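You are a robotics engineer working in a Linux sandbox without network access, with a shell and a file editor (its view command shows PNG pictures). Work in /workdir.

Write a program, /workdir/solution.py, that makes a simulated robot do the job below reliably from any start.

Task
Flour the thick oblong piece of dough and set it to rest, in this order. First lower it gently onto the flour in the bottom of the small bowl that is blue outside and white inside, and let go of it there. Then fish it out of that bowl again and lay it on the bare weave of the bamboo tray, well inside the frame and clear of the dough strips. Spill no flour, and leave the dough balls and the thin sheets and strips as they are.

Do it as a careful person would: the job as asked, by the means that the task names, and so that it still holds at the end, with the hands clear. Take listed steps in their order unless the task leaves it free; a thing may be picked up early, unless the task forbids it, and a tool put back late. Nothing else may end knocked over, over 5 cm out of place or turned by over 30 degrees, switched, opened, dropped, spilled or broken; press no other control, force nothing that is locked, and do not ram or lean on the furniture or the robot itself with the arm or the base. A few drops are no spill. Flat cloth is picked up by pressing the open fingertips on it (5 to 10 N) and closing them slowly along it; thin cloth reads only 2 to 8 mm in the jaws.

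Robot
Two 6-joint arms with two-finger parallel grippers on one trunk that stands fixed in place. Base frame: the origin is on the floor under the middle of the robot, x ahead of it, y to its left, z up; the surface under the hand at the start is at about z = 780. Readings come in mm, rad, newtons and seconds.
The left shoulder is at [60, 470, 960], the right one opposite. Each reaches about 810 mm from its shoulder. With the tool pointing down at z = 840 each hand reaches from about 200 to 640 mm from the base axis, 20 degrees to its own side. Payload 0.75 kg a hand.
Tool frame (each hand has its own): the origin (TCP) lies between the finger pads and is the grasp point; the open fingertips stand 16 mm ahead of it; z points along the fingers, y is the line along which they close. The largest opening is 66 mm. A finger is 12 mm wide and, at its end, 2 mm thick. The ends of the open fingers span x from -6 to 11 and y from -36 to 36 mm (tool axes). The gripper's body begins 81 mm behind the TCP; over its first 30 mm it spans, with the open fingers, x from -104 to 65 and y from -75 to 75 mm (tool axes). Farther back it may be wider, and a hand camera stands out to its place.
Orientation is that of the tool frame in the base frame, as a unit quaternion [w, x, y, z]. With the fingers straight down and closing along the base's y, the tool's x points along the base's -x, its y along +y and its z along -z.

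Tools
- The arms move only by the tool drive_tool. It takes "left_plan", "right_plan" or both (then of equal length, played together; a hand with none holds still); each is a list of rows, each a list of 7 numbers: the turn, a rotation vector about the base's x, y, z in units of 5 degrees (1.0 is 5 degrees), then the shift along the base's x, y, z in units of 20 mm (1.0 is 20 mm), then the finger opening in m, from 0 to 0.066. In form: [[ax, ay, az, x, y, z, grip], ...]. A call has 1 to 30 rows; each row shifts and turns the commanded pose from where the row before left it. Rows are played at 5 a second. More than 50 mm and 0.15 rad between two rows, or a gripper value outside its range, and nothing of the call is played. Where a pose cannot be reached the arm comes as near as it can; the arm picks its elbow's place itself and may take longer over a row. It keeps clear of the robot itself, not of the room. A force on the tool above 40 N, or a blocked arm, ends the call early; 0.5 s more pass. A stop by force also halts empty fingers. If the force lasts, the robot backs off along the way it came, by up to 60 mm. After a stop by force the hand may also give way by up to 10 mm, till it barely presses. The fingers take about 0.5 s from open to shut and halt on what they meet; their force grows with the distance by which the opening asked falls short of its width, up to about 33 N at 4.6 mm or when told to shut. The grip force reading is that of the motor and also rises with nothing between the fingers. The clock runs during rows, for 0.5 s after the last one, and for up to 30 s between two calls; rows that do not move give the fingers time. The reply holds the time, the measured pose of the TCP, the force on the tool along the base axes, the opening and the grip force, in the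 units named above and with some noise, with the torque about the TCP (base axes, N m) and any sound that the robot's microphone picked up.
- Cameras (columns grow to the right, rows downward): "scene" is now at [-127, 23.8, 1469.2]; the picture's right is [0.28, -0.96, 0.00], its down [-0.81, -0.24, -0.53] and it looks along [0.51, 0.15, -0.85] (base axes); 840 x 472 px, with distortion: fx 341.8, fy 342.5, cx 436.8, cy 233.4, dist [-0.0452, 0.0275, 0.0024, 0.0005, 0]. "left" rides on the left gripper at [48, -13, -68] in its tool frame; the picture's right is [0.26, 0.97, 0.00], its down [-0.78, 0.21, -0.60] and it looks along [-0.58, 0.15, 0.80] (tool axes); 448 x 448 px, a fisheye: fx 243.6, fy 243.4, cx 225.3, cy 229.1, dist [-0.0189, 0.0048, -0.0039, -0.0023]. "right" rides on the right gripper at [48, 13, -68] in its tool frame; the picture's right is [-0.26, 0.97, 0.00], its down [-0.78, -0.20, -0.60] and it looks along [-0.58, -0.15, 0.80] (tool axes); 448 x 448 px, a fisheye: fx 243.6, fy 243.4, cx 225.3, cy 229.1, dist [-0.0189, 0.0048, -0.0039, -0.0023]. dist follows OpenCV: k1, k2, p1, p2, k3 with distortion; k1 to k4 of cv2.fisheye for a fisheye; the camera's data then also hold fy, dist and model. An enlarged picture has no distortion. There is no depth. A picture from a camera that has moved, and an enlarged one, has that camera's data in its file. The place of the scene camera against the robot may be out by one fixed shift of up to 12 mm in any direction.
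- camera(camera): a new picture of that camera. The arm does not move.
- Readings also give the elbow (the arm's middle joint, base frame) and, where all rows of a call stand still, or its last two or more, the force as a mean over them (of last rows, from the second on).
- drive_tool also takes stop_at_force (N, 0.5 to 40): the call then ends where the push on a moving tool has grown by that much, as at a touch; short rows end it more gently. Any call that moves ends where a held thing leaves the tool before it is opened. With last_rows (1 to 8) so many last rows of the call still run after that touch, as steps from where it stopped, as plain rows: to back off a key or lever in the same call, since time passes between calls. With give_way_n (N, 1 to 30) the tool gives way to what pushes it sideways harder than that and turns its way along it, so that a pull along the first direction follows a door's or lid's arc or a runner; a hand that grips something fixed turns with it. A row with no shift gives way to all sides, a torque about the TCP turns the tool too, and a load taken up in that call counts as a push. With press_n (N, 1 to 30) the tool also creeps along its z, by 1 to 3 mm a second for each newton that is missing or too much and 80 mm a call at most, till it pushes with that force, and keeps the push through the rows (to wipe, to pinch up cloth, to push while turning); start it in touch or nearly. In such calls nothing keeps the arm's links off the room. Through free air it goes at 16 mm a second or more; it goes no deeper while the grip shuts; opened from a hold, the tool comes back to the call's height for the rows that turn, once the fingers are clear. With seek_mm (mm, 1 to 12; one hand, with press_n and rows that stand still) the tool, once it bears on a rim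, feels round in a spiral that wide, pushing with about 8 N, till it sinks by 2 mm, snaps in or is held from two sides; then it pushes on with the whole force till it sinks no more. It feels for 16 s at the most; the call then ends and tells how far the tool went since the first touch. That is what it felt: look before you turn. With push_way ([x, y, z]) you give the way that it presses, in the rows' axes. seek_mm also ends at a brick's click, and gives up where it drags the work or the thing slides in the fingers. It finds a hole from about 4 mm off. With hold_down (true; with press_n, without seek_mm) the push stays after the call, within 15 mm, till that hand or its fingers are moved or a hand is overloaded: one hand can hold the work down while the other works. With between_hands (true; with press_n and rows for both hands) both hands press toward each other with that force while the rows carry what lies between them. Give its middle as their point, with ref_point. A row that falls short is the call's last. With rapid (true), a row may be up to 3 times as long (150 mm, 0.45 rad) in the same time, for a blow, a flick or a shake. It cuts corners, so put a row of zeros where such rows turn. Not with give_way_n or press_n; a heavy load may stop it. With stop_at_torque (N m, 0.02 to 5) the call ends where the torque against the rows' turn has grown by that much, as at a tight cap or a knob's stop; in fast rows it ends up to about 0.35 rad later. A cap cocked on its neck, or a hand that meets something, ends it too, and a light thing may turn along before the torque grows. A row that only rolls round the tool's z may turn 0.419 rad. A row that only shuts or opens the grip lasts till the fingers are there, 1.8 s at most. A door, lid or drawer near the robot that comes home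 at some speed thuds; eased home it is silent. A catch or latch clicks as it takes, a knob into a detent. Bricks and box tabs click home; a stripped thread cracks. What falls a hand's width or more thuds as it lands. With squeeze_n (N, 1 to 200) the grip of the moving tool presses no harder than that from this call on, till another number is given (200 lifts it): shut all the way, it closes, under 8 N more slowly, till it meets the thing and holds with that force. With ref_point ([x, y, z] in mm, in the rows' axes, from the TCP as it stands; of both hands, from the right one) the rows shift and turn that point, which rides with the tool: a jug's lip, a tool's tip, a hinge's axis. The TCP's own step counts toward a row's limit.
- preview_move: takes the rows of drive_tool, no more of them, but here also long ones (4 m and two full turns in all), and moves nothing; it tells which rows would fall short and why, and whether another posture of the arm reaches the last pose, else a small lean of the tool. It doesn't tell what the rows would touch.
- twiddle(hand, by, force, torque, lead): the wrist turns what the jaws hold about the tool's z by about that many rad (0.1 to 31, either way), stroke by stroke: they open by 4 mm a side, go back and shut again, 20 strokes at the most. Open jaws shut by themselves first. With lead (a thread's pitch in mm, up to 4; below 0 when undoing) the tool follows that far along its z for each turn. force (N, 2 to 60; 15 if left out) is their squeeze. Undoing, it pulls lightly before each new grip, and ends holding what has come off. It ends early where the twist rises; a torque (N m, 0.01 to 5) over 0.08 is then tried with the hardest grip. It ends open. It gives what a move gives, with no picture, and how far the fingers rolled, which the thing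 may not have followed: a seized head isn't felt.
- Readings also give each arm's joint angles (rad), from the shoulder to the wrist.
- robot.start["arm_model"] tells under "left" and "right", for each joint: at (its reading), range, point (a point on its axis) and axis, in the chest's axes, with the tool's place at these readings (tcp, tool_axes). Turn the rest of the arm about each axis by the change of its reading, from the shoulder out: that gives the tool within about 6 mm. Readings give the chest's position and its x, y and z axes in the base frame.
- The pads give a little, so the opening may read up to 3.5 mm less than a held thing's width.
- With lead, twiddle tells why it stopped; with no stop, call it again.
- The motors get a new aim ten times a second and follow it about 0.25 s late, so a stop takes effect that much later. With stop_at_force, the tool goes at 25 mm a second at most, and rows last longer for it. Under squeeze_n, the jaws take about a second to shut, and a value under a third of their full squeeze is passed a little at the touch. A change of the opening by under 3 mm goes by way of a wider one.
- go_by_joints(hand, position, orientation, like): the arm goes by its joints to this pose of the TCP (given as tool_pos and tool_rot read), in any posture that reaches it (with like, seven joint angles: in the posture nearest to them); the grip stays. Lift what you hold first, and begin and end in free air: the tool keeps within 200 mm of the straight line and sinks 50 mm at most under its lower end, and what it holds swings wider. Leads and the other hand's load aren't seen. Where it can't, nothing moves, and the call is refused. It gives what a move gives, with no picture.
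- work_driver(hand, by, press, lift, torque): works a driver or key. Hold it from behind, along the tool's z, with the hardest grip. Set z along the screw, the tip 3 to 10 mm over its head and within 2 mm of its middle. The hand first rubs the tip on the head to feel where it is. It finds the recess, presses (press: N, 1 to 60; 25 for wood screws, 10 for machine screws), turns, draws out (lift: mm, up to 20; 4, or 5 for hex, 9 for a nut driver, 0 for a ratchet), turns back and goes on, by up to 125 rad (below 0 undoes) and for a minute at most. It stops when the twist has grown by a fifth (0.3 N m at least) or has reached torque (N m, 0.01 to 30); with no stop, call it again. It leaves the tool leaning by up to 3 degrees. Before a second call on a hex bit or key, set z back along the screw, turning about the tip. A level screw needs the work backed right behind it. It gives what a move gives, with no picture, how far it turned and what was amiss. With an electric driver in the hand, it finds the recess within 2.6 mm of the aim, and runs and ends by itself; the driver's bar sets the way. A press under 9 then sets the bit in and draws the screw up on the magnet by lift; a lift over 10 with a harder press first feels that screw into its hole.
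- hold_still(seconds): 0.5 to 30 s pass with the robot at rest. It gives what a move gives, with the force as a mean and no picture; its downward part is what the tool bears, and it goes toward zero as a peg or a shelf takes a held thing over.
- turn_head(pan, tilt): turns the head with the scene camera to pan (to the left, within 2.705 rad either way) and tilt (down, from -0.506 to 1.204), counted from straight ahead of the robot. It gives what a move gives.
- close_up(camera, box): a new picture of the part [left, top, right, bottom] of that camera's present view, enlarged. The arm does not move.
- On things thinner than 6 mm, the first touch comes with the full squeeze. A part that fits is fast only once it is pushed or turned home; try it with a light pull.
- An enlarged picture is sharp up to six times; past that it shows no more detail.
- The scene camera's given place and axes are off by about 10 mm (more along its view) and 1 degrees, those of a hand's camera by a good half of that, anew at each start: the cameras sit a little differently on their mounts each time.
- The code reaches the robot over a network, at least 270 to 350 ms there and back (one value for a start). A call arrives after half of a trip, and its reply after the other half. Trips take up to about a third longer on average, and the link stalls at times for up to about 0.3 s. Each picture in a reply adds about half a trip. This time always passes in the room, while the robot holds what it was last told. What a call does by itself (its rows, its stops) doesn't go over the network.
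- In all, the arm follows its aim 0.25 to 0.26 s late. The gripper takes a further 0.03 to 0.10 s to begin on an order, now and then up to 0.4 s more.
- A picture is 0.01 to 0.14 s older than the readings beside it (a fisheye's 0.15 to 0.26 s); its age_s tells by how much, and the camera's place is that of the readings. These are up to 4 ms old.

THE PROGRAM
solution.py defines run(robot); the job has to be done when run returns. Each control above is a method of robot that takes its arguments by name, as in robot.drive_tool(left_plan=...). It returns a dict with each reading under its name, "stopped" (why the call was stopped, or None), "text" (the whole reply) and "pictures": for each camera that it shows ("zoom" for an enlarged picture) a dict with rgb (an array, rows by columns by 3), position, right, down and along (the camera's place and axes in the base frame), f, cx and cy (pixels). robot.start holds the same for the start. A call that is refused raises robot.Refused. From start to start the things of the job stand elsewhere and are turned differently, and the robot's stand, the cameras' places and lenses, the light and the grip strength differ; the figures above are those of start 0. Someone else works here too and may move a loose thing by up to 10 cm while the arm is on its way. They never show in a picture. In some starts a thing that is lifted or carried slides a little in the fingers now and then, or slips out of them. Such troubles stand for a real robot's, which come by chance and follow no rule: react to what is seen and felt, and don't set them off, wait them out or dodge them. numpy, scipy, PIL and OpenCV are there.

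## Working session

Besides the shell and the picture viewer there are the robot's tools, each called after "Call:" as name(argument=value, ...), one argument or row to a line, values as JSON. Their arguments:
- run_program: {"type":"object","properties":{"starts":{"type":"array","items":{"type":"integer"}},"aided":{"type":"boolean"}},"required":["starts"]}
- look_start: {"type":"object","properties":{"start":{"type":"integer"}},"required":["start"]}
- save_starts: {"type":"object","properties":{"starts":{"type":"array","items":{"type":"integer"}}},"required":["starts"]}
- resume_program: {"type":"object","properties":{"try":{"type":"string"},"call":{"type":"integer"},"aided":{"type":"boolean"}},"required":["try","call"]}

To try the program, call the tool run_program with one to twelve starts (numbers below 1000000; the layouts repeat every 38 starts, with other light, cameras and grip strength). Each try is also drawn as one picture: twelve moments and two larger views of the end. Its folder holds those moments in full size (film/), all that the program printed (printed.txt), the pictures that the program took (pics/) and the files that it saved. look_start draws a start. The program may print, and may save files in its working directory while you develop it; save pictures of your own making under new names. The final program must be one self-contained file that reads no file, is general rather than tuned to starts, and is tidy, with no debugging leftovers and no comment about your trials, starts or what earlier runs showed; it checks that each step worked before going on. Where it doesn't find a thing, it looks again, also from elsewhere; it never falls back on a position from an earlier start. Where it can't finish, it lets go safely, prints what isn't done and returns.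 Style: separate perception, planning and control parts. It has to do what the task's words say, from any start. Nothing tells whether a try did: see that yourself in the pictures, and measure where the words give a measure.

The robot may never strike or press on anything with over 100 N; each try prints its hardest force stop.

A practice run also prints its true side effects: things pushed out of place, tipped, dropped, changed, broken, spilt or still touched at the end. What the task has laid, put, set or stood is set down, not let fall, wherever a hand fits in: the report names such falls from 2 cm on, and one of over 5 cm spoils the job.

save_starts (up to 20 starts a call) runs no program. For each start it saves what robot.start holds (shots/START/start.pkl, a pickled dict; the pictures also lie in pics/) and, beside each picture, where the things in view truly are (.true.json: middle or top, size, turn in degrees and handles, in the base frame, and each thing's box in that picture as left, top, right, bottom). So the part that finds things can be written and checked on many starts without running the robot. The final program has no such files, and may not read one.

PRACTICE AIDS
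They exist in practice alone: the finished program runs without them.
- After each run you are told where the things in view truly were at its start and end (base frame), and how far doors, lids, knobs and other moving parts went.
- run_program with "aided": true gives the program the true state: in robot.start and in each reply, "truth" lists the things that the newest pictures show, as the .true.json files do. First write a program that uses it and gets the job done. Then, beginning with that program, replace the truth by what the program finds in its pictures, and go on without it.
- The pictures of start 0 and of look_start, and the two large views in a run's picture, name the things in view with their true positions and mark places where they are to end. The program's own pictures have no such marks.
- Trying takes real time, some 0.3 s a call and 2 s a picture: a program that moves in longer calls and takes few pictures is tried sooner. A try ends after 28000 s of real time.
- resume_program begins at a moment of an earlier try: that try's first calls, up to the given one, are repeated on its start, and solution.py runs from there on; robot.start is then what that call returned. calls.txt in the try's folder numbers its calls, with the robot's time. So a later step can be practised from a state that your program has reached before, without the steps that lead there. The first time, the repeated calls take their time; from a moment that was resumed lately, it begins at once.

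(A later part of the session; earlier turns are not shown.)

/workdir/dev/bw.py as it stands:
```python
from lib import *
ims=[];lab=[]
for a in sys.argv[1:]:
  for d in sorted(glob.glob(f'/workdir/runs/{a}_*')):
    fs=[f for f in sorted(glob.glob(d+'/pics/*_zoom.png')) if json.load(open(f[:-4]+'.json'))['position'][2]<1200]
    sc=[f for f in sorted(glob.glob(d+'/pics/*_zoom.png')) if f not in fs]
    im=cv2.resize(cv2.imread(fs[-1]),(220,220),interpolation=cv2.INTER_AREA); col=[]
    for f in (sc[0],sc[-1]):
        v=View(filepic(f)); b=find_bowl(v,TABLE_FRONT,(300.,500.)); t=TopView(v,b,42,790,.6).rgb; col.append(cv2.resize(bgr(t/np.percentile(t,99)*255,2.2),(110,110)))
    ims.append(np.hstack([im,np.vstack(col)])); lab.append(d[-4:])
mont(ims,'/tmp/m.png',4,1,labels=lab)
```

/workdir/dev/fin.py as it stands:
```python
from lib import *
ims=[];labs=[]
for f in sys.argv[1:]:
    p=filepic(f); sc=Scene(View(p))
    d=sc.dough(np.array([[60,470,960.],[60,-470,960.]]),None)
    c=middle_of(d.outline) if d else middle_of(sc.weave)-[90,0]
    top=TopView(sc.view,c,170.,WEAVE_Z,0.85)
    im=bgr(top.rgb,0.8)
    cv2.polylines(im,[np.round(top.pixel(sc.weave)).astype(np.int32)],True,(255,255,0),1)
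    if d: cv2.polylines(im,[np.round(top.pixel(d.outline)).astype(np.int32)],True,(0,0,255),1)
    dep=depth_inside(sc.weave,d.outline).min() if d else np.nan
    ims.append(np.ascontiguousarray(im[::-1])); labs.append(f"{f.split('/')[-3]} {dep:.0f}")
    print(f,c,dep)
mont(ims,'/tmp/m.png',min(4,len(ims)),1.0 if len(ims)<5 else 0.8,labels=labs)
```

View /tmp/m_fin.png

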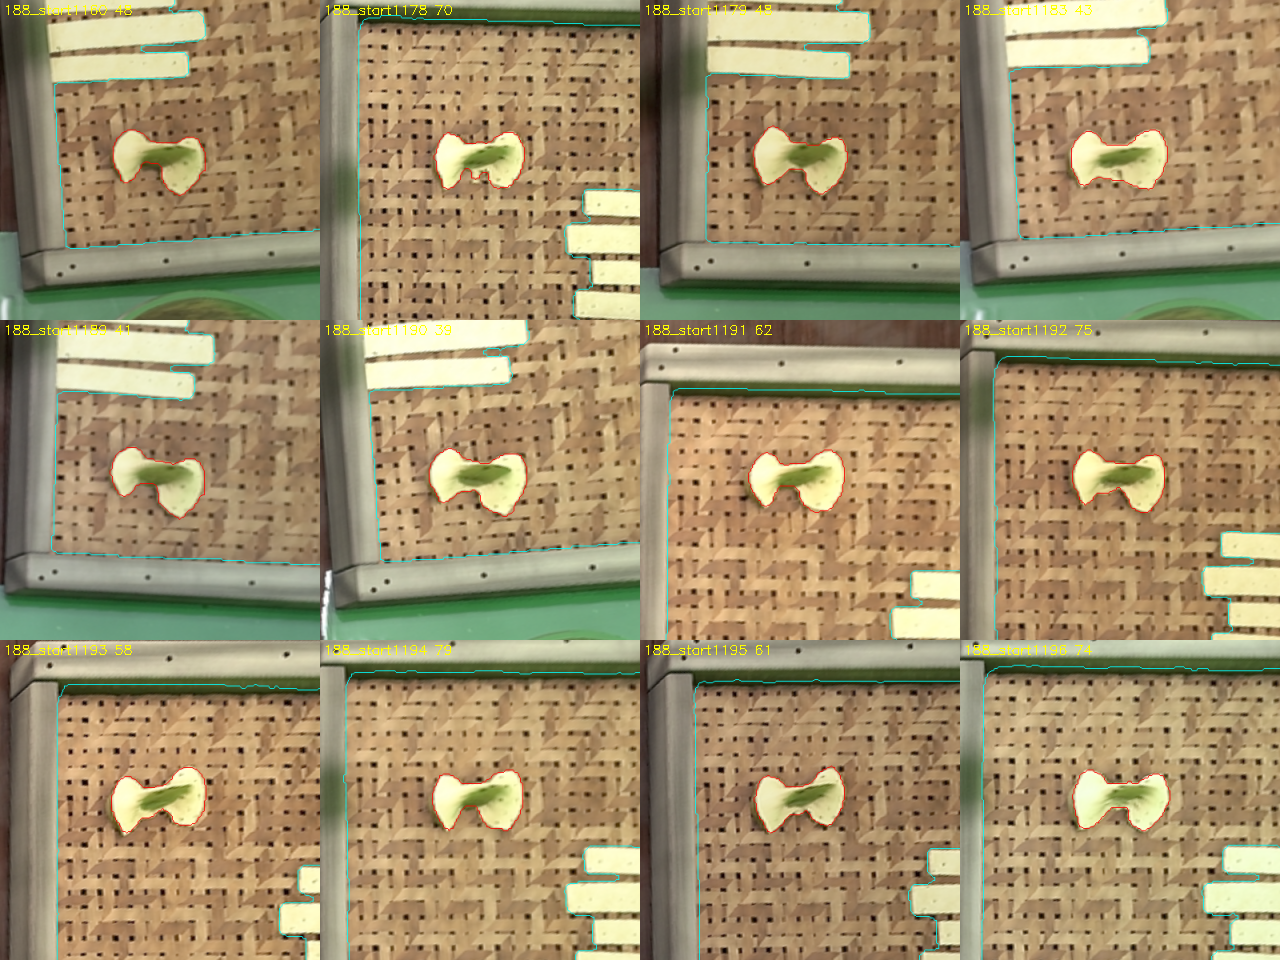

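View /tmp/m.png

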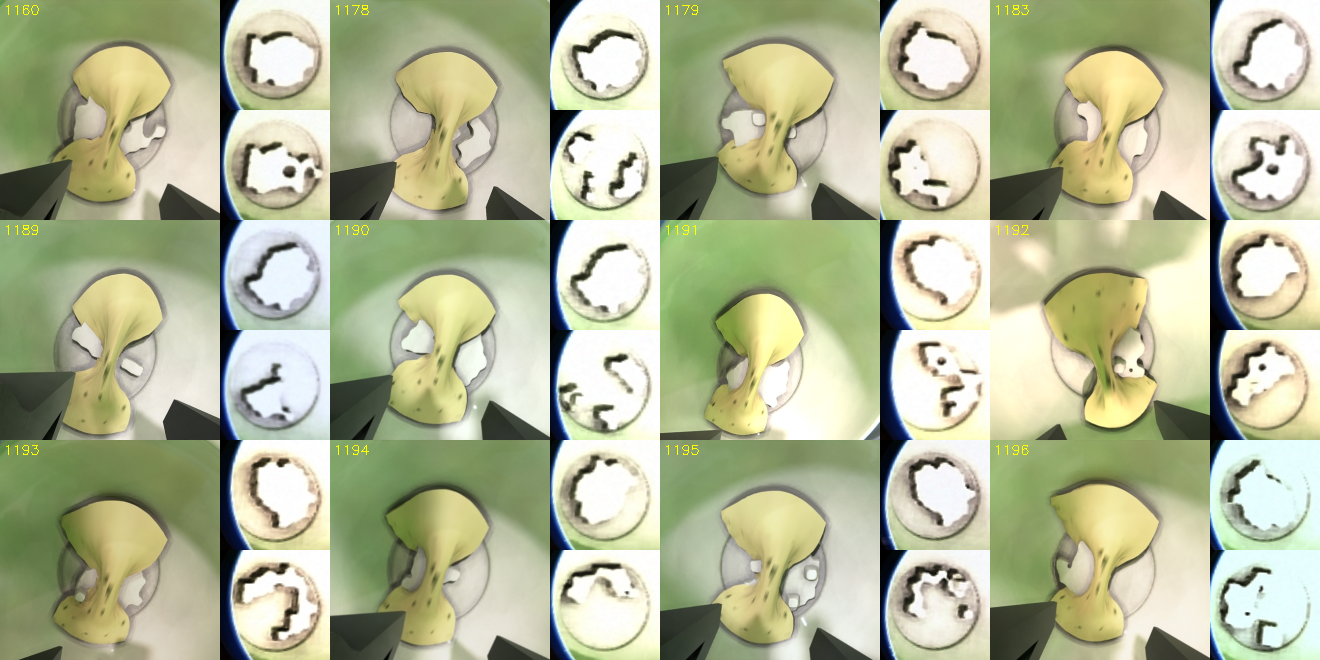

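Call:
run_program(
  starts=[1197,1198,1199,1200,1201,1202,1203,1204,1205,1206,1207,1208],
)

```text
start 1197: the program ran to its end; ended at 273 s after 152 calls; force stops 0; side effects: none; picture: runs/193_start1197/film.png
truly, at the start (base frame, mm): flattened dough piece middle [477.0, -265.0, 784.0]; cereal bowl middle [436.0, -109.0, 814.0], turned -1.0 degrees; bamboo tray middle [780.0, 373.0, 796.0], turned -90.0 degrees; dough lump middle [666.0, 24.0, 827.0]; floury dough bowl middle [658.0, 8.0, 827.0], turned -90.0 degrees
truly, at the end (base frame, mm): flattened dough piece middle [698.0, 439.0, 797.0]; cereal bowl middle [436.0, -109.0, 814.0], turned -1.0 degrees; bamboo tray middle [780.0, 372.0, 796.0], turned -90.0 degrees; pasta machine crank middle [553.0, -545.0, 871.0], turned to -0.0 degrees (shut 0.0, open 360.0); plain roller middle [616.0, -598.0, 880.0], turned to -0.0 degrees (shut 0.0, open 360.0); left wide noodle roller middle [613.0, -649.0, 887.0], turned to 0.0 degrees (shut 0.0, open 360.0); right wide noodle roller middle [612.0, -666.0, 887.0], turned to 0.0 degrees (shut 0.0, open 360.0); left fine noodle roller middle [611.0, -685.0, 887.0], turned to 0.0 degrees (shut 0.0, open 360.0); right fine noodle roller middle [610.0, -702.0, 887.0], turned to 0.0 degrees (shut 0.0, open 360.0)
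truly, parts that move: pasta machine crank turns from 0 (shut) to 360 (open) degrees: -0 at the start, -0 to -0 on the way, -0 at the end; plain roller turns from 0 (shut) to 360 (open) degrees: -0 at the start, -0 to -0 on the way, -0 at the end; right wide noodle roller turns from 0 (shut) to 360 (open) degrees: 0 at the start, 0 to 0 on the way, 0 at the end; right fine noodle roller turns from 0 (shut) to 360 (open) degrees: 0 at the start, 0 to 0 on the way, 0 at the end; left wide noodle roller turns from 0 (shut) to 360 (open) degrees: 0 at the start, 0 to 0 on the way, 0 at the end; left fine noodle roller turns from 0 (shut) to 360 (open) degrees: 0 at the start, 0 to 0 on the way, 0 at the end; thickness dial turns from 0 (shut) to 270 (open) degrees: 45 at the start, 45 to 45 on the way, 45 at the end; kitchen scale tare button slides from 0 (shut) to 2 (open) mm: -0 at the start, -0 to -0 on the way, -0 at the end
Done: the floured dough rests on the tray's bare weave.

start 1198: the program ran to its end; ended at 220 s after 120 calls; force stops 0; side effects: none; picture: runs/193_start1198/film.png
truly, at the start (base frame, mm): flattened dough piece middle [427.0, -215.0, 784.0]; cereal bowl middle [301.0, 7.0, 814.0], turned -88.0 degrees; bamboo tray middle [745.0, 433.0, 796.0], turned 95.0 degrees; purple spatula middle [522.0, -296.0, 784.0], turned -151.0 degrees; floury dough bowl middle [608.0, 58.0, 827.0], turned -90.0 degrees; dough lump middle [616.0, 74.0, 827.0]; pasta machine crank middle [503.0, -495.0, 871.0], turned to -0.0 degrees (shut 0.0, open 360.0); rested dough strip middle [610.0, 448.0, 791.0], its own corners [[690.0, 439.0, 790.0], [688.0, 466.0, 791.0], [530.0, 456.0, 791.0], [532.0, 430.0, 791.0]], 100% lying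 open
truly, at the end (base frame, mm): flattened dough piece middle [645.0, 345.0, 796.0]; cereal bowl middle [301.0, 7.0, 814.0], turned -88.0 degrees; bamboo tray middle [745.0, 433.0, 796.0], turned 95.0 degrees; pasta machine crank middle [503.0, -495.0, 871.0], turned to -0.0 degrees (shut 0.0, open 360.0); left wide noodle roller middle [563.0, -599.0, 887.0], turned to 0.0 degrees (shut 0.0, open 360.0); right wide noodle roller middle [562.0, -616.0, 887.0], turned to 0.0 degrees (shut 0.0, open 360.0); plain roller middle [566.0, -548.0, 880.0], turned to -0.0 degrees (shut 0.0, open 360.0); left fine noodle roller middle [561.0, -635.0, 887.0], turned to 0.0 degrees (shut 0.0, open 360.0); right fine noodle roller middle [560.0, -652.0, 887.0], turned to 0.0 degrees (shut 0.0, open 360.0); thickness dial middle [668.0, -536.0, 880.0], turned to 45.0 degrees (shut 0.0, open 270.0); rested dough strip middle [599.0, 524.0, 791.0], its own corners [[675.0, 516.0, 790.0], [672.0, 542.0, 790.0], [524.0, 530.0, 790.0], [527.0, 505.0, 790.0]], 100% lying open; rested dough strip middle [607.0, 562.0, 791.0], its own corners [[691.0, 551.0, 791.0], [689.0, 580.0, 791.0], [523.0, 573.0, 790.0], [525.0, 544.0, 791.0]], 100% lying open; rested dough strip middle [618.0, 487.0, 791.0], its own corners [[707.0, 480.0, 790.0], [704.0, 511.0, 791.0], [528.0, 493.0, 791.0], [531.0, 462.0, 791.0]], 100% lying open; rested dough strip middle [610.0, 448.0, 791.0], its own corners [[690.0, 439.0, 790.0], [688.0, 466.0, 791.0], [530.0, 456.0, 791.0], [532.0, 430.0, 791.0]], 100% lying open
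truly, parts that move: pasta machine crank turns from 0 (shut) to 360 (open) degrees: -0 at the start, -0 to -0 on the way, -0 at the end; right wide noodle roller turns from 0 (shut) to 360 (open) degrees: 0 at the start, 0 to 0 on the way, 0 at the end; plain roller turns from 0 (shut) to 360 (open) degrees: -0 at the start, -0 to -0 on the way, -0 at the end; left wide noodle roller turns from 0 (shut) to 360 (open) degrees: 0 at the start, 0 to 0 on the way, 0 at the end; right fine noodle roller turns from 0 (shut) to 360 (open) degrees: 0 at the start, 0 to 0 on the way, 0 at the end; thickness dial turns from 0 (shut) to 270 (open) degrees: 45 at the start, 45 to 45 on the way, 45 at the end; left fine noodle roller turns from 0 (shut) to 360 (open) degrees: 0 at the start, 0 to 0 on the way, 0 at the end
Done: the floured dough rests on the tray's bare weave.

start 1199: the program ran to its end; ended at 207 s after 112 calls; force stops 0; side effects: none; picture: runs/193_start1199/film.png
truly, at the start (base frame, mm): flattened dough piece middle [427.0, -215.0, 784.0]; cereal bowl middle [285.0, -27.0, 814.0], turned -70.0 degrees; bamboo tray middle [700.0, 452.0, 796.0], turned 92.0 degrees; purple spatula middle [522.0, -296.0, 784.0], turned -151.0 degrees; dough lump middle [616.0, 74.0, 827.0]; floury dough bowl middle [608.0, 58.0, 827.0], turned -90.0 degrees; pasta machine crank middle [503.0, -495.0, 871.0], turned to -0.0 degrees (shut 0.0, open 360.0)
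truly, at the end (base frame, mm): flattened dough piece middle [604.0, 370.0, 798.0]; cereal bowl middle [285.0, -27.0, 814.0], turned -70.0 degrees; bamboo tray middle [700.0, 452.0, 796.0], turned 92.0 degrees; pasta machine crank middle [503.0, -495.0, 871.0], turned to -0.0 degrees (shut 0.0, open 360.0); left wide noodle roller middle [563.0, -599.0, 887.0], turned to 0.0 degrees (shut 0.0, open 360.0); right wide noodle roller middle [562.0, -616.0, 887.0], turned to 0.0 degrees (shut 0.0, open 360.0); plain roller middle [566.0, -548.0, 880.0], turned to -0.0 degrees (shut 0.0, open 360.0); left fine noodle roller middle [561.0, -635.0, 887.0], turned to 0.0 degrees (shut 0.0, open 360.0); right fine noodle roller middle [560.0, -652.0, 887.0], turned to 0.0 degrees (shut 0.0, open 360.0); rested dough strip middle [559.0, 550.0, 791.0], its own corners [[634.0, 539.0, 790.0], [633.0, 564.0, 790.0], [484.0, 560.0, 790.0], [485.0, 534.0, 790.0]], 100% lying open; rested dough strip middle [569.0, 588.0, 791.0], its own corners [[652.0, 573.0, 791.0], [651.0, 602.0, 791.0], [486.0, 602.0, 790.0], [486.0, 573.0, 791.0]], 100% lying open; rested dough strip middle [566.0, 474.0, 791.0], its own corners [[645.0, 461.0, 790.0], [644.0, 488.0, 791.0], [486.0, 486.0, 791.0], [487.0, 459.0, 791.0]], 100% lying open; rested dough strip middle [575.0, 512.0, 791.0], its own corners [[665.0, 501.0, 790.0], [663.0, 532.0, 791.0], [486.0, 523.0, 791.0], [488.0, 492.0, 791.0]], 100% lying open; thickness dial middle [668.0, -536.0, 880.0], turned to 45.0 degrees (shut 0.0, open 270.0); purple spatula middle [522.0, -296.0, 784.0], turned -151.0 degrees
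truly, parts that move: pasta machine crank turns from 0 (shut) to 360 (open) degrees: -0 at the start, -0 to -0 on the way, -0 at the end; right wide noodle roller turns from 0 (shut) to 360 (open) degrees: 0 at the start, 0 to 0 on the way, 0 at the end; plain roller turns from 0 (shut) to 360 (open) degrees: -0 at the start, -0 to -0 on the way, -0 at the end; right fine noodle roller turns from 0 (shut) to 360 (open) degrees: 0 at the start, 0 to 0 on the way, 0 at the end; left wide noodle roller turns from 0 (shut) to 360 (open) degrees: 0 at the start, 0 to 0 on the way, 0 at the end; thickness dial turns from 0 (shut) to 270 (open) degrees: 45 at the start, 45 to 45 on the way, 45 at the end; left fine noodle roller turns from 0 (shut) to 360 (open) degrees: 0 at the start, 0 to 0 on the way, 0 at the end
Done: the floured dough rests on the tray's bare weave.

start 1200: the program ran to its end; ended at 201 s after 110 calls; force stops 0; side effects: none; picture: runs/193_start1200/film.png
truly, at the start (base frame, mm): flattened dough piece middle [427.0, -215.0, 784.0]; cereal bowl middle [277.0, 59.0, 814.0], turned 2.0 degrees; bamboo tray middle [731.0, 456.0, 796.0], turned 86.0 degrees; floury dough bowl middle [608.0, 58.0, 827.0], turned -90.0 degrees; dough lump middle [616.0, 74.0, 827.0]; purple spatula middle [522.0, -296.0, 784.0], turned -151.0 degrees
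truly, at the end (base frame, mm): flattened dough piece middle [620.0, 384.0, 797.0]; cereal bowl middle [277.0, 59.0, 814.0], turned 2.0 degrees; bamboo tray middle [731.0, 456.0, 796.0], turned 86.0 degrees; pasta machine crank middle [503.0, -495.0, 871.0], turned to -0.0 degrees (shut 0.0, open 360.0); left wide noodle roller middle [563.0, -600.0, 887.0], turned to 0.0 degrees (shut 0.0, open 360.0); right wide noodle roller middle [562.0, -617.0, 887.0], turned to 0.0 degrees (shut 0.0, open 360.0); plain roller middle [566.0, -548.0, 880.0], turned to -0.0 degrees (shut 0.0, open 360.0); left fine noodle roller middle [561.0, -635.0, 887.0], turned to 0.0 degrees (shut 0.0, open 360.0); right fine noodle roller middle [560.0, -652.0, 887.0], turned to 0.0 degrees (shut 0.0, open 360.0); rested dough strip middle [601.0, 567.0, 791.0], its own corners [[674.0, 549.0, 790.0], [676.0, 575.0, 790.0], [527.0, 585.0, 790.0], [526.0, 559.0, 790.0]], 100% lying open; thickness dial middle [668.0, -536.0, 880.0], turned to 45.0 degrees (shut 0.0, open 270.0); rested dough strip middle [600.0, 491.0, 791.0], its own corners [[677.0, 470.0, 790.0], [679.0, 497.0, 791.0], [522.0, 511.0, 791.0], [520.0, 484.0, 791.0]], 100% lying open; rested dough strip middle [613.0, 528.0, 791.0], its own corners [[701.0, 508.0, 790.0], [702.0, 539.0, 791.0], [525.0, 548.0, 791.0], [524.0, 517.0, 791.0]], 100% lying open; rested dough strip middle [614.0, 605.0, 791.0], its own corners [[695.0, 581.0, 791.0], [698.0, 610.0, 791.0], [533.0, 627.0, 790.0], [530.0, 598.0, 791.0]], 100% lying open
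truly, parts that move: pasta machine crank turns from 0 (shut) to 360 (open) degrees: -0 at the start, -0 to -0 on the way, -0 at the end; left wide noodle roller turns from 0 (shut) to 360 (open) degrees: 0 at the start, 0 to 0 on the way, 0 at the end; right wide noodle roller turns from 0 (shut) to 360 (open) degrees: 0 at the start, 0 to 0 on the way, 0 at the end; left fine noodle roller turns from 0 (shut) to 360 (open) degrees: 0 at the start, 0 to 0 on the way, 0 at the end; plain roller turns from 0 (shut) to 360 (open) degrees: -0 at the start, -0 to -0 on the way, -0 at the end; right fine noodle roller turns from 0 (shut) to 360 (open) degrees: 0 at the start, 0 to 0 on the way, 0 at the end; thickness dial turns from 0 (shut) to 270 (open) degrees: 45 at the start, 45 to 45 on the way, 45 at the end
Done: the floured dough rests on the tray's bare weave.

start 1201: the program ran to its end; ended at 206 s after 112 calls; force stops 0; side effects: none; picture: runs/193_start1201/film.png
truly, at the start (base frame, mm): flattened dough piece middle [427.0, -215.0, 784.0]; cereal bowl middle [310.0, -8.0, 814.0], turned -112.0 degrees; bamboo tray middle [719.0, 419.0, 796.0], turned -87.0 degrees; floury dough bowl middle [608.0, 58.0, 827.0], turned -90.0 degrees; dough lump middle [616.0, 74.0, 827.0]; purple spatula middle [522.0, -296.0, 784.0], turned -151.0 degrees
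truly, at the end (base frame, mm): flattened dough piece middle [655.0, 459.0, 796.0]; cereal bowl middle [310.0, -8.0, 814.0], turned -112.0 degrees; bamboo tray middle [719.0, 419.0, 796.0], turned -87.0 degrees; pasta machine crank middle [503.0, -495.0, 871.0], turned to -0.0 degrees (shut 0.0, open 360.0); left wide noodle roller middle [563.0, -600.0, 887.0], turned to 0.0 degrees (shut 0.0, open 360.0); right wide noodle roller middle [562.0, -617.0, 887.0], turned to 0.0 degrees (shut 0.0, open 360.0); plain roller middle [566.0, -548.0, 880.0], turned to -0.0 degrees (shut 0.0, open 360.0); left fine noodle roller middle [561.0, -635.0, 887.0], turned to 0.0 degrees (shut 0.0, open 360.0); right fine noodle roller middle [560.0, -652.0, 887.0], turned to 0.0 degrees (shut 0.0, open 360.0); thickness dial middle [668.0, -536.0, 880.0], turned to 45.0 degrees (shut 0.0, open 270.0)
truly, parts that move: pasta machine crank turns from 0 (shut) to 360 (open) degrees: -0 at the start, -0 to -0 on the way, -0 at the end; plain roller turns from 0 (shut) to 360 (open) degrees: -0 at the start, -0 to -0 on the way, -0 at the end; left fine noodle roller turns from 0 (shut) to 360 (open) degrees: 0 at the start, 0 to 0 on the way, 0 at the end; right fine noodle roller turns from 0 (shut) to 360 (open) degrees: 0 at the start, 0 to 0 on the way, 0 at the end; thickness dial turns from 0 (shut) to 270 (open) degrees: 45 at the start, 45 to 45 on the way, 45 at the end; left wide noodle roller turns from 0 (shut) to 360 (open) degrees: 0 at the start, 0 to 0 on the way, 0 at the end; right wide noodle roller turns from 0 (shut) to 360 (open) degrees: 0 at the start, 0 to 0 on the way, 0 at the end
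Done: the floured dough rests on the tray's bare weave.

start 1202: the program ran to its end; ended at 266 s after 151 calls; force stops 0; side effects: none; picture: runs/193_start1202/film.png
truly, at the start (base frame, mm): flattened dough piece middle [427.0, -215.0, 784.0]; cereal bowl middle [376.0, 146.0, 814.0], turned -96.0 degrees; bamboo tray middle [730.0, 422.0, 796.0], turned -90.0 degrees; floury dough bowl middle [608.0, 58.0, 827.0], turned -90.0 degrees; dough lump middle [616.0, 74.0, 827.0]; purple spatula middle [522.0, -296.0, 784.0], turned -151.0 degrees
truly, at the end (base frame, mm): flattened dough piece middle [665.0, 461.0, 798.0]; cereal bowl middle [376.0, 146.0, 814.0], turned -96.0 degrees; bamboo tray middle [730.0, 422.0, 796.0], turned -90.0 degrees; pasta machine crank middle [503.0, -495.0, 871.0], turned to -0.0 degrees (shut 0.0, open 360.0); left wide noodle roller middle [563.0, -600.0, 887.0], turned to 0.0 degrees (shut 0.0, open 360.0); right wide noodle roller middle [562.0, -617.0, 887.0], turned to 0.0 degrees (shut 0.0, open 360.0); plain roller middle [566.0, -548.0, 880.0], turned to -0.0 degrees (shut 0.0, open 360.0); left fine noodle roller middle [561.0, -635.0, 887.0], turned to 0.0 degrees (shut 0.0, open 360.0); right fine noodle roller middle [560.0, -652.0, 887.0], turned to 0.0 degrees (shut 0.0, open 360.0); thickness dial middle [668.0, -536.0, 880.0], turned to 45.0 degrees (shut 0.0, open 270.0)
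truly, parts that move: pasta machine crank turns from 0 (shut) to 360 (open) degrees: -0 at the start, -0 to -0 on the way, -0 at the end; right wide noodle roller turns from 0 (shut) to 360 (open) degrees: 0 at the start, 0 to 0 on the way, 0 at the end; plain roller turns from 0 (shut) to 360 (open) degrees: -0 at the start, -0 to -0 on the way, -0 at the end; right fine noodle roller turns from 0 (shut) to 360 (open) degrees: 0 at the start, 0 to 0 on the way, 0 at the end; thickness dial turns from 0 (shut) to 270 (open) degrees: 45 at the start, 45 to 45 on the way, 45 at the end; left wide noodle roller turns from 0 (shut) to 360 (open) degrees: 0 at the start, 0 to 0 on the way, 0 at the end; left fine noodle roller turns from 0 (shut) to 360 (open) degrees: 0 at the start, 0 to 0 on the way, 0 at the end
Done: the floured dough rests on the tray's bare weave.

start 1203: the program ran to its end; ended at 271 s after 148 calls; force stops 0; side effects: none; picture: runs/193_start1203/film.png
truly, at the start (base frame, mm): flattened dough piece middle [427.0, -215.0, 784.0]; cereal bowl middle [347.0, 143.0, 814.0], turned -83.0 degrees; bamboo tray middle [683.0, 469.0, 796.0], turned -89.0 degrees; floury dough bowl middle [608.0, 58.0, 827.0], turned -90.0 degrees; dough lump middle [616.0, 74.0, 827.0]
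truly, at the end (base frame, mm): flattened dough piece middle [621.0, 514.0, 798.0]; cereal bowl middle [347.0, 143.0, 814.0], turned -83.0 degrees; bamboo tray middle [683.0, 469.0, 796.0], turned -89.0 degrees; pasta machine crank middle [503.0, -495.0, 871.0], turned to -0.0 degrees (shut 0.0, open 360.0); left wide noodle roller middle [563.0, -600.0, 887.0], turned to 0.0 degrees (shut 0.0, open 360.0); right wide noodle roller middle [562.0, -617.0, 887.0], turned to 0.0 degrees (shut 0.0, open 360.0); left fine noodle roller middle [561.0, -635.0, 887.0], turned to 0.0 degrees (shut 0.0, open 360.0); plain roller middle [566.0, -548.0, 880.0], turned to -0.0 degrees (shut 0.0, open 360.0); right fine noodle roller middle [560.0, -652.0, 887.0], turned to 0.0 degrees (shut 0.0, open 360.0); thickness dial middle [668.0, -536.0, 880.0], turned to 45.0 degrees (shut 0.0, open 270.0)
truly, parts that move: pasta machine crank turns from 0 (shut) to 360 (open) degrees: -0 at the start, -0 to -0 on the way, -0 at the end; plain roller turns from 0 (shut) to 360 (open) degrees: -0 at the start, -0 to -0 on the way, -0 at the end; thickness dial turns from 0 (shut) to 270 (open) degrees: 45 at the start, 45 to 45 on the way, 45 at the end; left wide noodle roller turns from 0 (shut) to 360 (open) degrees: 0 at the start, 0 to 0 on the way, 0 at the end; right wide noodle roller turns from 0 (shut) to 360 (open) degrees: 0 at the start, 0 to 0 on the way, 0 at the end; left fine noodle roller turns from 0 (shut) to 360 (open) degrees: 0 at the start, 0 to 0 on the way, 0 at the end; right fine noodle roller turns from 0 (shut) to 360 (open) degrees: 0 at the start, 0 to 0 on the way, 0 at the end; kitchen scale tare button slides from 0 (shut) to 2 (open) mm: -0 at the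 start, -0 to -0 on the way, -0 at the end
Done: the floured dough rests on the tray's bare weave.

start 1204: the program ran to its end; ended at 266 s after 153 calls; force stops 0; side effects: none; picture: runs/193_start1204/film.png
truly, at the start (base frame, mm): flattened dough piece middle [427.0, -215.0, 784.0]; cereal bowl middle [366.0, 116.0, 814.0], turned -90.0 degrees; bamboo tray middle [748.0, 445.0, 796.0], turned -92.0 degrees; floury dough bowl middle [608.0, 58.0, 827.0], turned -90.0 degrees; dough lump middle [616.0, 74.0, 827.0]; purple spatula middle [522.0, -296.0, 784.0], turned -151.0 degrees
truly, at the end (base frame, mm): flattened dough piece middle [674.0, 469.0, 798.0]; cereal bowl middle [366.0, 116.0, 814.0], turned -90.0 degrees; bamboo tray middle [748.0, 445.0, 796.0], turned -92.0 degrees; pasta machine crank middle [503.0, -495.0, 871.0], turned to -0.0 degrees (shut 0.0, open 360.0); left wide noodle roller middle [563.0, -600.0, 887.0], turned to 0.0 degrees (shut 0.0, open 360.0); right wide noodle roller middle [562.0, -617.0, 887.0], turned to 0.0 degrees (shut 0.0, open 360.0); plain roller middle [566.0, -548.0, 880.0], turned to -0.0 degrees (shut 0.0, open 360.0); left fine noodle roller middle [561.0, -635.0, 887.0], turned to 0.0 degrees (shut 0.0, open 360.0); right fine noodle roller middle [560.0, -652.0, 887.0], turned to 0.0 degrees (shut 0.0, open 360.0); thickness dial middle [668.0, -536.0, 880.0], turned to 45.0 degrees (shut 0.0, open 270.0)
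truly, parts that move: pasta machine crank turns from 0 (shut) to 360 (open) degrees: -0 at the start, -0 to -0 on the way, -0 at the end; right wide noodle roller turns from 0 (shut) to 360 (open) degrees: 0 at the start, 0 to 0 on the way, 0 at the end; plain roller turns from 0 (shut) to 360 (open) degrees: -0 at the start, -0 to -0 on the way, -0 at the end; right fine noodle roller turns from 0 (shut) to 360 (open) degrees: 0 at the start, 0 to 0 on the way, 0 at the end; thickness dial turns from 0 (shut) to 270 (open) degrees: 45 at the start, 45 to 45 on the way, 45 at the end; left wide noodle roller turns from 0 (shut) to 360 (open) degrees: 0 at the start, 0 to 0 on the way, 0 at the end; left fine noodle roller turns from 0 (shut) to 360 (open) degrees: 0 at the start, 0 to 0 on the way, 0 at the end
Done: the floured dough rests on the tray's bare weave.

start 1205: the program ran to its end; ended at 221 s after 116 calls; force stops 0; side effects: none; picture: runs/193_start1205/film.png
truly, at the start (base frame, mm): flattened dough piece middle [427.0, -215.0, 784.0]; cereal bowl middle [285.0, 135.0, 814.0], turned -121.0 degrees; bamboo tray middle [653.0, 408.0, 796.0], turned -90.0 degrees; floury dough bowl middle [608.0, 58.0, 827.0], turned -90.0 degrees; dough lump middle [616.0, 74.0, 827.0]
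truly, at the end (base frame, mm): flattened dough piece middle [592.0, 452.0, 798.0]; cereal bowl middle [285.0, 135.0, 814.0], turned -121.0 degrees; bamboo tray middle [653.0, 408.0, 796.0], turned -90.0 degrees; pasta machine crank middle [503.0, -495.0, 871.0], turned to -0.0 degrees (shut 0.0, open 360.0); left wide noodle roller middle [563.0, -600.0, 887.0], turned to 0.0 degrees (shut 0.0, open 360.0); right wide noodle roller middle [562.0, -617.0, 887.0], turned to 0.0 degrees (shut 0.0, open 360.0); plain roller middle [566.0, -548.0, 880.0], turned to -0.0 degrees (shut 0.0, open 360.0); left fine noodle roller middle [561.0, -635.0, 887.0], turned to 0.0 degrees (shut 0.0, open 360.0); right fine noodle roller middle [560.0, -652.0, 887.0], turned to 0.0 degrees (shut 0.0, open 360.0); thickness dial middle [668.0, -536.0, 880.0], turned to 45.0 degrees (shut 0.0, open 270.0)
truly, parts that move: pasta machine crank turns from 0 (shut) to 360 (open) degrees: -0 at the start, -0 to -0 on the way, -0 at the end; thickness dial turns from 0 (shut) to 270 (open) degrees: 45 at the start, 45 to 45 on the way, 45 at the end; left wide noodle roller turns from 0 (shut) to 360 (open) degrees: 0 at the start, 0 to 0 on the way, 0 at the end; right wide noodle roller turns from 0 (shut) to 360 (open) degrees: 0 at the start, 0 to 0 on the way, 0 at the end; plain roller turns from 0 (shut) to 360 (open) degrees: -0 at the start, -0 to -0 on the way, -0 at the end; left fine noodle roller turns from 0 (shut) to 360 (open) degrees: 0 at the start, 0 to 0 on the way, 0 at the end; right fine noodle roller turns from 0 (shut) to 360 (open) degrees: 0 at the start, 0 to 0 on the way, 0 at the end
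Done: the floured dough rests on the tray's bare weave.

start 1206: the program ran to its end; ended at 210 s after 112 calls; force stops 0; side effects: none; picture: runs/193_start1206/film.png
truly, at the start (base frame, mm): flattened dough piece middle [477.0, -215.0, 784.0]; cereal bowl middle [356.0, -31.0, 814.0], turned -36.0 degrees; bamboo tray middle [738.0, 454.0, 796.0], turned 83.0 degrees; floury dough bowl middle [658.0, 58.0, 827.0], turned -90.0 degrees; dough lump middle [666.0, 74.0, 827.0]
truly, at the end (base frame, mm): flattened dough piece middle [621.0, 399.0, 798.0]; cereal bowl middle [356.0, -31.0, 814.0], turned -36.0 degrees; bamboo tray middle [738.0, 454.0, 796.0], turned 83.0 degrees; pasta machine crank middle [553.0, -495.0, 871.0], turned to -0.0 degrees (shut 0.0, open 360.0); left wide noodle roller middle [613.0, -600.0, 887.0], turned to 0.0 degrees (shut 0.0, open 360.0); right wide noodle roller middle [612.0, -617.0, 887.0], turned to 0.0 degrees (shut 0.0, open 360.0); plain roller middle [616.0, -548.0, 880.0], turned to -0.0 degrees (shut 0.0, open 360.0); left fine noodle roller middle [611.0, -635.0, 887.0], turned to 0.0 degrees (shut 0.0, open 360.0); right fine noodle roller middle [610.0, -652.0, 887.0], turned to 0.0 degrees (shut 0.0, open 360.0); rested dough strip middle [615.0, 573.0, 791.0], its own corners [[687.0, 550.0, 790.0], [690.0, 576.0, 790.0], [543.0, 596.0, 790.0], [540.0, 570.0, 790.0]], 100% lying open; rested dough strip middle [609.0, 497.0, 791.0], its own corners [[685.0, 472.0, 790.0], [689.0, 498.0, 791.0], [533.0, 522.0, 791.0], [529.0, 496.0, 791.0]], 100% lying open; rested dough strip middle [625.0, 534.0, 791.0], its own corners [[711.0, 508.0, 790.0], [714.0, 538.0, 791.0],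 [539.0, 558.0, 791.0], [536.0, 528.0, 791.0]], 100% lying open; rested dough strip middle [631.0, 610.0, 791.0], its own corners [[710.0, 581.0, 791.0], [715.0, 610.0, 791.0], [551.0, 637.0, 790.0], [547.0, 609.0, 791.0]], 100% lying open; thickness dial middle [718.0, -536.0, 880.0], turned to 45.0 degrees (shut 0.0, open 270.0)
truly, parts that move: pasta machine crank turns from 0 (shut) to 360 (open) degrees: -0 at the start, -0 to -0 on the way, -0 at the end; left wide noodle roller turns from 0 (shut) to 360 (open) degrees: 0 at the start, 0 to 0 on the way, 0 at the end; right wide noodle roller turns from 0 (shut) to 360 (open) degrees: 0 at the start, 0 to 0 on the way, 0 at the end; plain roller turns from 0 (shut) to 360 (open) degrees: -0 at the start, -0 to -0 on the way, -0 at the end; right fine noodle roller turns from 0 (shut) to 360 (open) degrees: 0 at the start, 0 to 0 on the way, 0 at the end; thickness dial turns from 0 (shut) to 270 (open) degrees: 45 at the start, 45 to 45 on the way, 45 at the end; left fine noodle roller turns from 0 (shut) to 360 (open) degrees: 0 at the start, 0 to 0 on the way, 0 at the end
Done: the floured dough rests on the tray's bare weave.

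start 1207: the program ran to its end; ended at 219 s after 117 calls; force stops 0; side effects: none; picture: runs/193_start1207/film.png
truly, at the start (base frame, mm): flattened dough piece middle [427.0, -215.0, 784.0]; cereal bowl middle [302.0, 90.0, 814.0], turned 20.0 degrees; bamboo tray middle [730.0, 422.0, 796.0], turned -90.0 degrees; floury dough bowl middle [608.0, 58.0, 827.0], turned -90.0 degrees; purple spatula middle [522.0, -296.0, 784.0], turned -151.0 degrees; dough lump middle [616.0, 74.0, 827.0]
truly, at the end (base frame, mm): flattened dough piece middle [669.0, 455.0, 796.0]; cereal bowl middle [302.0, 90.0, 814.0], turned 20.0 degrees; bamboo tray middle [730.0, 422.0, 796.0], turned -90.0 degrees; pasta machine crank middle [503.0, -495.0, 871.0], turned to -0.0 degrees (shut 0.0, open 360.0); left wide noodle roller middle [563.0, -600.0, 887.0], turned to 0.0 degrees (shut 0.0, open 360.0); right wide noodle roller middle [562.0, -617.0, 887.0], turned to 0.0 degrees (shut 0.0, open 360.0); plain roller middle [566.0, -548.0, 880.0], turned to -0.0 degrees (shut 0.0, open 360.0); left fine noodle roller middle [561.0, -635.0, 887.0], turned to 0.0 degrees (shut 0.0, open 360.0); right fine noodle roller middle [560.0, -652.0, 887.0], turned to 0.0 degrees (shut 0.0, open 360.0); thickness dial middle [668.0, -536.0, 880.0], turned to 45.0 degrees (shut 0.0, open 270.0)
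truly, parts that move: pasta machine crank turns from 0 (shut) to 360 (open) degrees: -0 at the start, -0 to -0 on the way, -0 at the end; right wide noodle roller turns from 0 (shut) to 360 (open) degrees: 0 at the start, 0 to 0 on the way, 0 at the end; plain roller turns from 0 (shut) to 360 (open) degrees: -0 at the start, -0 to -0 on the way, -0 at the end; left wide noodle roller turns from 0 (shut) to 360 (open) degrees: 0 at the start, 0 to 0 on the way, 0 at the end; right fine noodle roller turns from 0 (shut) to 360 (open) degrees: 0 at the start, 0 to 0 on the way, 0 at the end; thickness dial turns from 0 (shut) to 270 (open) degrees: 45 at the start, 45 to 45 on the way, 45 at the end; left fine noodle roller turns from 0 (shut) to 360 (open) degrees: 0 at the start, 0 to 0 on the way, 0 at the end
Done: the floured dough rests on the tray's bare weave.

start 1208: the program ran to its end; ended at 205 s after 112 calls; force stops 0; side effects: none; picture: runs/193_start1208/film.png
truly, at the start (base frame, mm): flattened dough piece middle [427.0, -215.0, 784.0]; cereal bowl middle [383.0, 21.0, 814.0], turned -5.0 degrees; bamboo tray middle [743.0, 440.0, 796.0], turned 86.0 degrees; dough lump middle [616.0, 74.0, 827.0]; floury dough bowl middle [608.0, 58.0, 827.0], turned -90.0 degrees; purple spatula middle [522.0, -296.0, 784.0], turned -151.0 degrees; rested dough strip middle [612.0, 475.0, 791.0], its own corners [[689.0, 454.0, 790.0], [691.0, 481.0, 791.0], [534.0, 495.0, 791.0], [532.0, 468.0, 791.0]], 100% lying open
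truly, at the end (base frame, mm): flattened dough piece middle [629.0, 372.0, 798.0]; cereal bowl middle [383.0, 21.0, 814.0], turned -5.0 degrees; bamboo tray middle [743.0, 440.0, 796.0], turned 86.0 degrees; pasta machine crank middle [503.0, -495.0, 871.0], turned to -0.0 degrees (shut 0.0, open 360.0); left wide noodle roller middle [563.0, -600.0, 887.0], turned to 0.0 degrees (shut 0.0, open 360.0); right wide noodle roller middle [562.0, -617.0, 887.0], turned to 0.0 degrees (shut 0.0, open 360.0); plain roller middle [566.0, -548.0, 880.0], turned to -0.0 degrees (shut 0.0, open 360.0); left fine noodle roller middle [561.0, -635.0, 887.0], turned to 0.0 degrees (shut 0.0, open 360.0); right fine noodle roller middle [560.0, -652.0, 887.0], turned to 0.0 degrees (shut 0.0, open 360.0); thickness dial middle [668.0, -536.0, 880.0], turned to 45.0 degrees (shut 0.0, open 270.0); rested dough strip middle [613.0, 551.0, 791.0], its own corners [[686.0, 533.0, 790.0], [688.0, 558.0, 790.0], [539.0, 569.0, 790.0], [538.0, 543.0, 790.0]], 100% lying open; rested dough strip middle [612.0, 475.0, 791.0], its own corners [[689.0, 454.0, 790.0], [691.0, 481.0, 791.0], [534.0, 495.0, 791.0], [532.0, 468.0, 791.0]], 100% lying open; rested dough strip middle [626.0, 589.0, 791.0], its own corners [[707.0, 565.0, 791.0], [710.0, 594.0, 791.0], [545.0, 611.0, 790.0], [542.0, 582.0, 791.0]], 100% lying open; rested dough strip middle [625.0, 512.0, 791.0], its own corners [[713.0, 492.0, 790.0], [714.0, 523.0, 791.0], [537.0, 532.0, 791.0], [536.0, 501.0, 791.0]], 100% lying open
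truly, parts that move: pasta machine crank turns from 0 (shut) to 360 (open) degrees: -0 at the start, -0 to -0 on the way, -0 at the end; plain roller turns from 0 (shut) to 360 (open) degrees: -0 at the start, -0 to -0 on the way, -0 at the end; thickness dial turns from 0 (shut) to 270 (open) degrees: 45 at the start, 45 to 45 on the way, 45 at the end; right wide noodle roller turns from 0 (shut) to 360 (open) degrees: 0 at the start, 0 to 0 on the way, 0 at the end; right fine noodle roller turns from 0 (shut) to 360 (open) degrees: 0 at the start, 0 to 0 on the way, 0 at the end; left wide noodle roller turns from 0 (shut) to 360 (open) degrees: 0 at the start, 0 to 0 on the way, 0 at the end; left fine noodle roller turns from 0 (shut) to 360 (open) degrees: 0 at the start, 0 to 0 on the way, 0 at the end
Done: the floured dough rests on the tray's bare weave.
```

```bash
cd /workdir/dev; python fin.py $(for d in ../runs/193_*; do ls $d/pics/*_zoom.png | tail -1; done) | awk '{printf "%s %d; ", substr($1,18,4), $NF}'; cp /tmp/m.png /tmp/m_fin.png; python bw.py 193 >/dev/null
```

```text
1197 70; 1198 45; 1199 48; 1200 49; 1201 77; 1202 71; 1203 76; 1204 73; 1205 82; 1206 45; 1207 66; 1208 51; 
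```

View /tmp/m_fin.png

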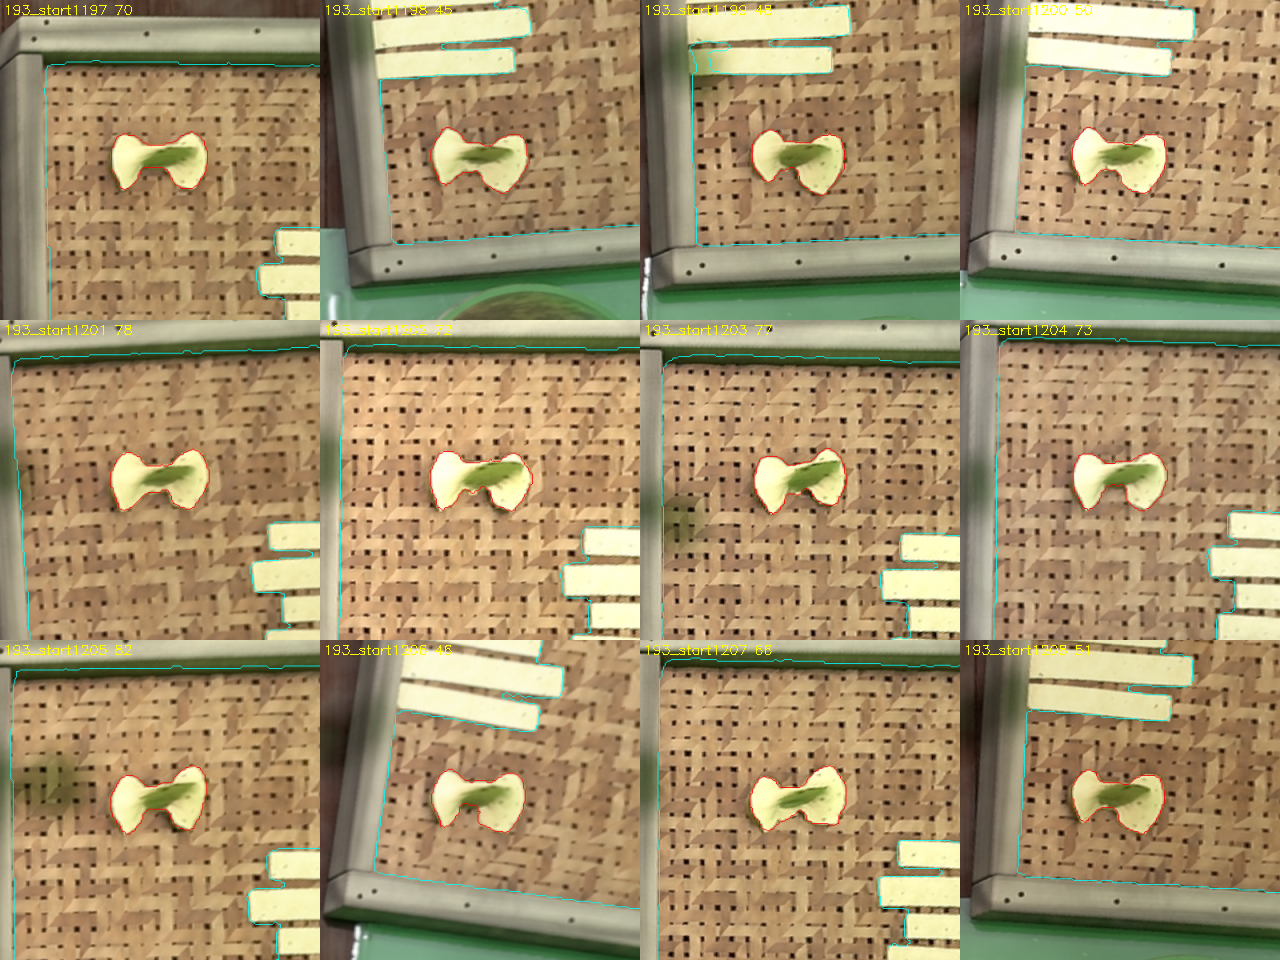

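View /tmp/m.png

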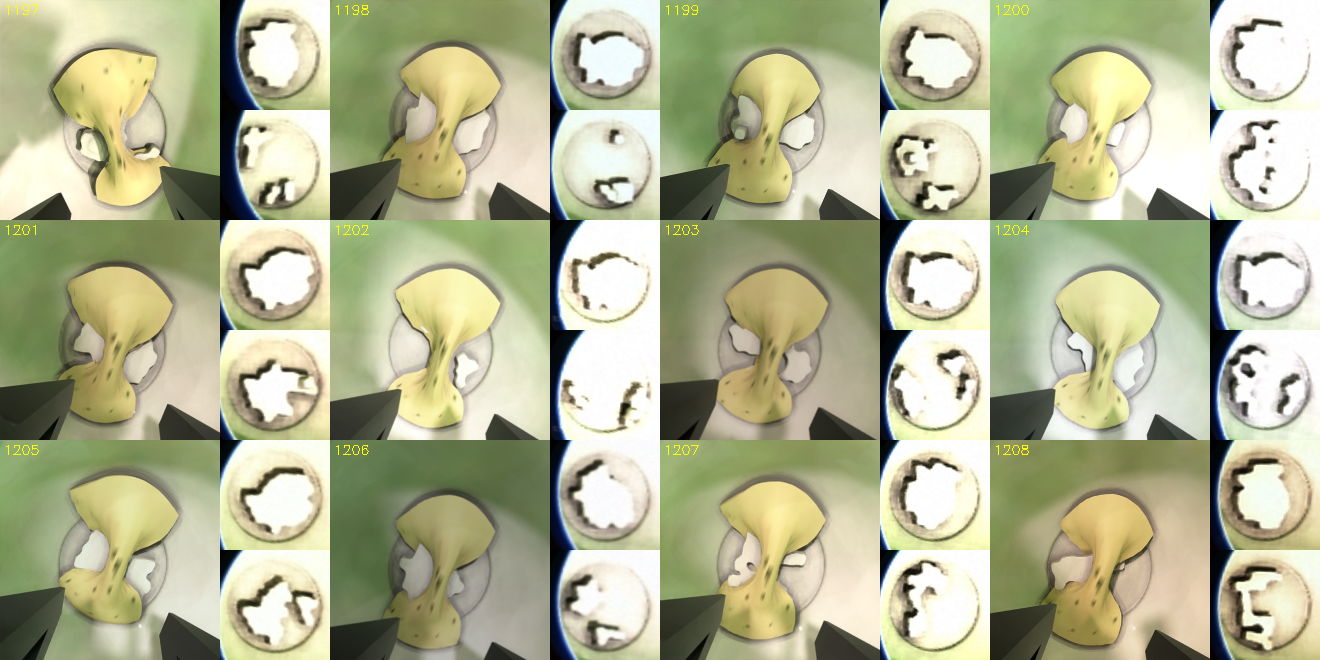

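```bash
cd /workdir/dev; cat bw.py; ls ../runs/193_start1198/pics/*.png | xargs -n1 basename | tr '\n' ' '; python - <<'E'
import cv2,glob,numpy as np
z=sorted(glob.glob('../runs/193_start1198/pics/*_zoom.png'))
a,b=cv2.imread(z[0]),cv2.imread(z[-1]); print(a.shape,b.shape)
cv2.imwrite('/tmp/ab.png',np.vstack([a,b]))
E
```

```text
from lib import *
ims=[];lab=[]
for a in sys.argv[1:]:
  for d in sorted(glob.glob(f'/workdir/runs/{a}_*')):
    fs=[f for f in sorted(glob.glob(d+'/pics/*_zoom.png')) if json.load(open(f[:-4]+'.json'))['position'][2]<1200]
    sc=[f for f in sorted(glob.glob(d+'/pics/*_zoom.png')) if f not in fs]
    im=cv2.resize(cv2.imread(fs[-1]),(220,220),interpolation=cv2.INTER_AREA); col=[]
    for f in (sc[0],sc[-1]):
        v=View(filepic(f)); b=find_bowl(v,TABLE_FRONT,(300.,500.)); t=TopView(v,b,42,790,.6).rgb; col.append(cv2.resize(bgr(t/np.percentile(t,99)*255,2.2),(110,110)))
    ims.append(np.hstack([im,np.vstack(col)])); lab.append(d[-4:])
mont(ims,'/tmp/m.png',4,1,labels=lab)
000_left.png 000_right.png 000_scene.png 005_scene.png 006_zoom.png 009_right.png 011_right.png 014_right.png 016_right.png 022_zoom.png 025_right.png 027_right.png 029_right.png 032_right.png 034_right.png 056_right.png 058_right.png 060_right.png 075_zoom.png 078_left.png 081_left.png 083_left.png 086_left.png 091_zoom.png 094_left.png 096_left.png 097_zoom.png 099_left.png 101_zoom.png 131_zoom.png 147_zoom.png (475, 840, 3) (475, 840, 3)
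```

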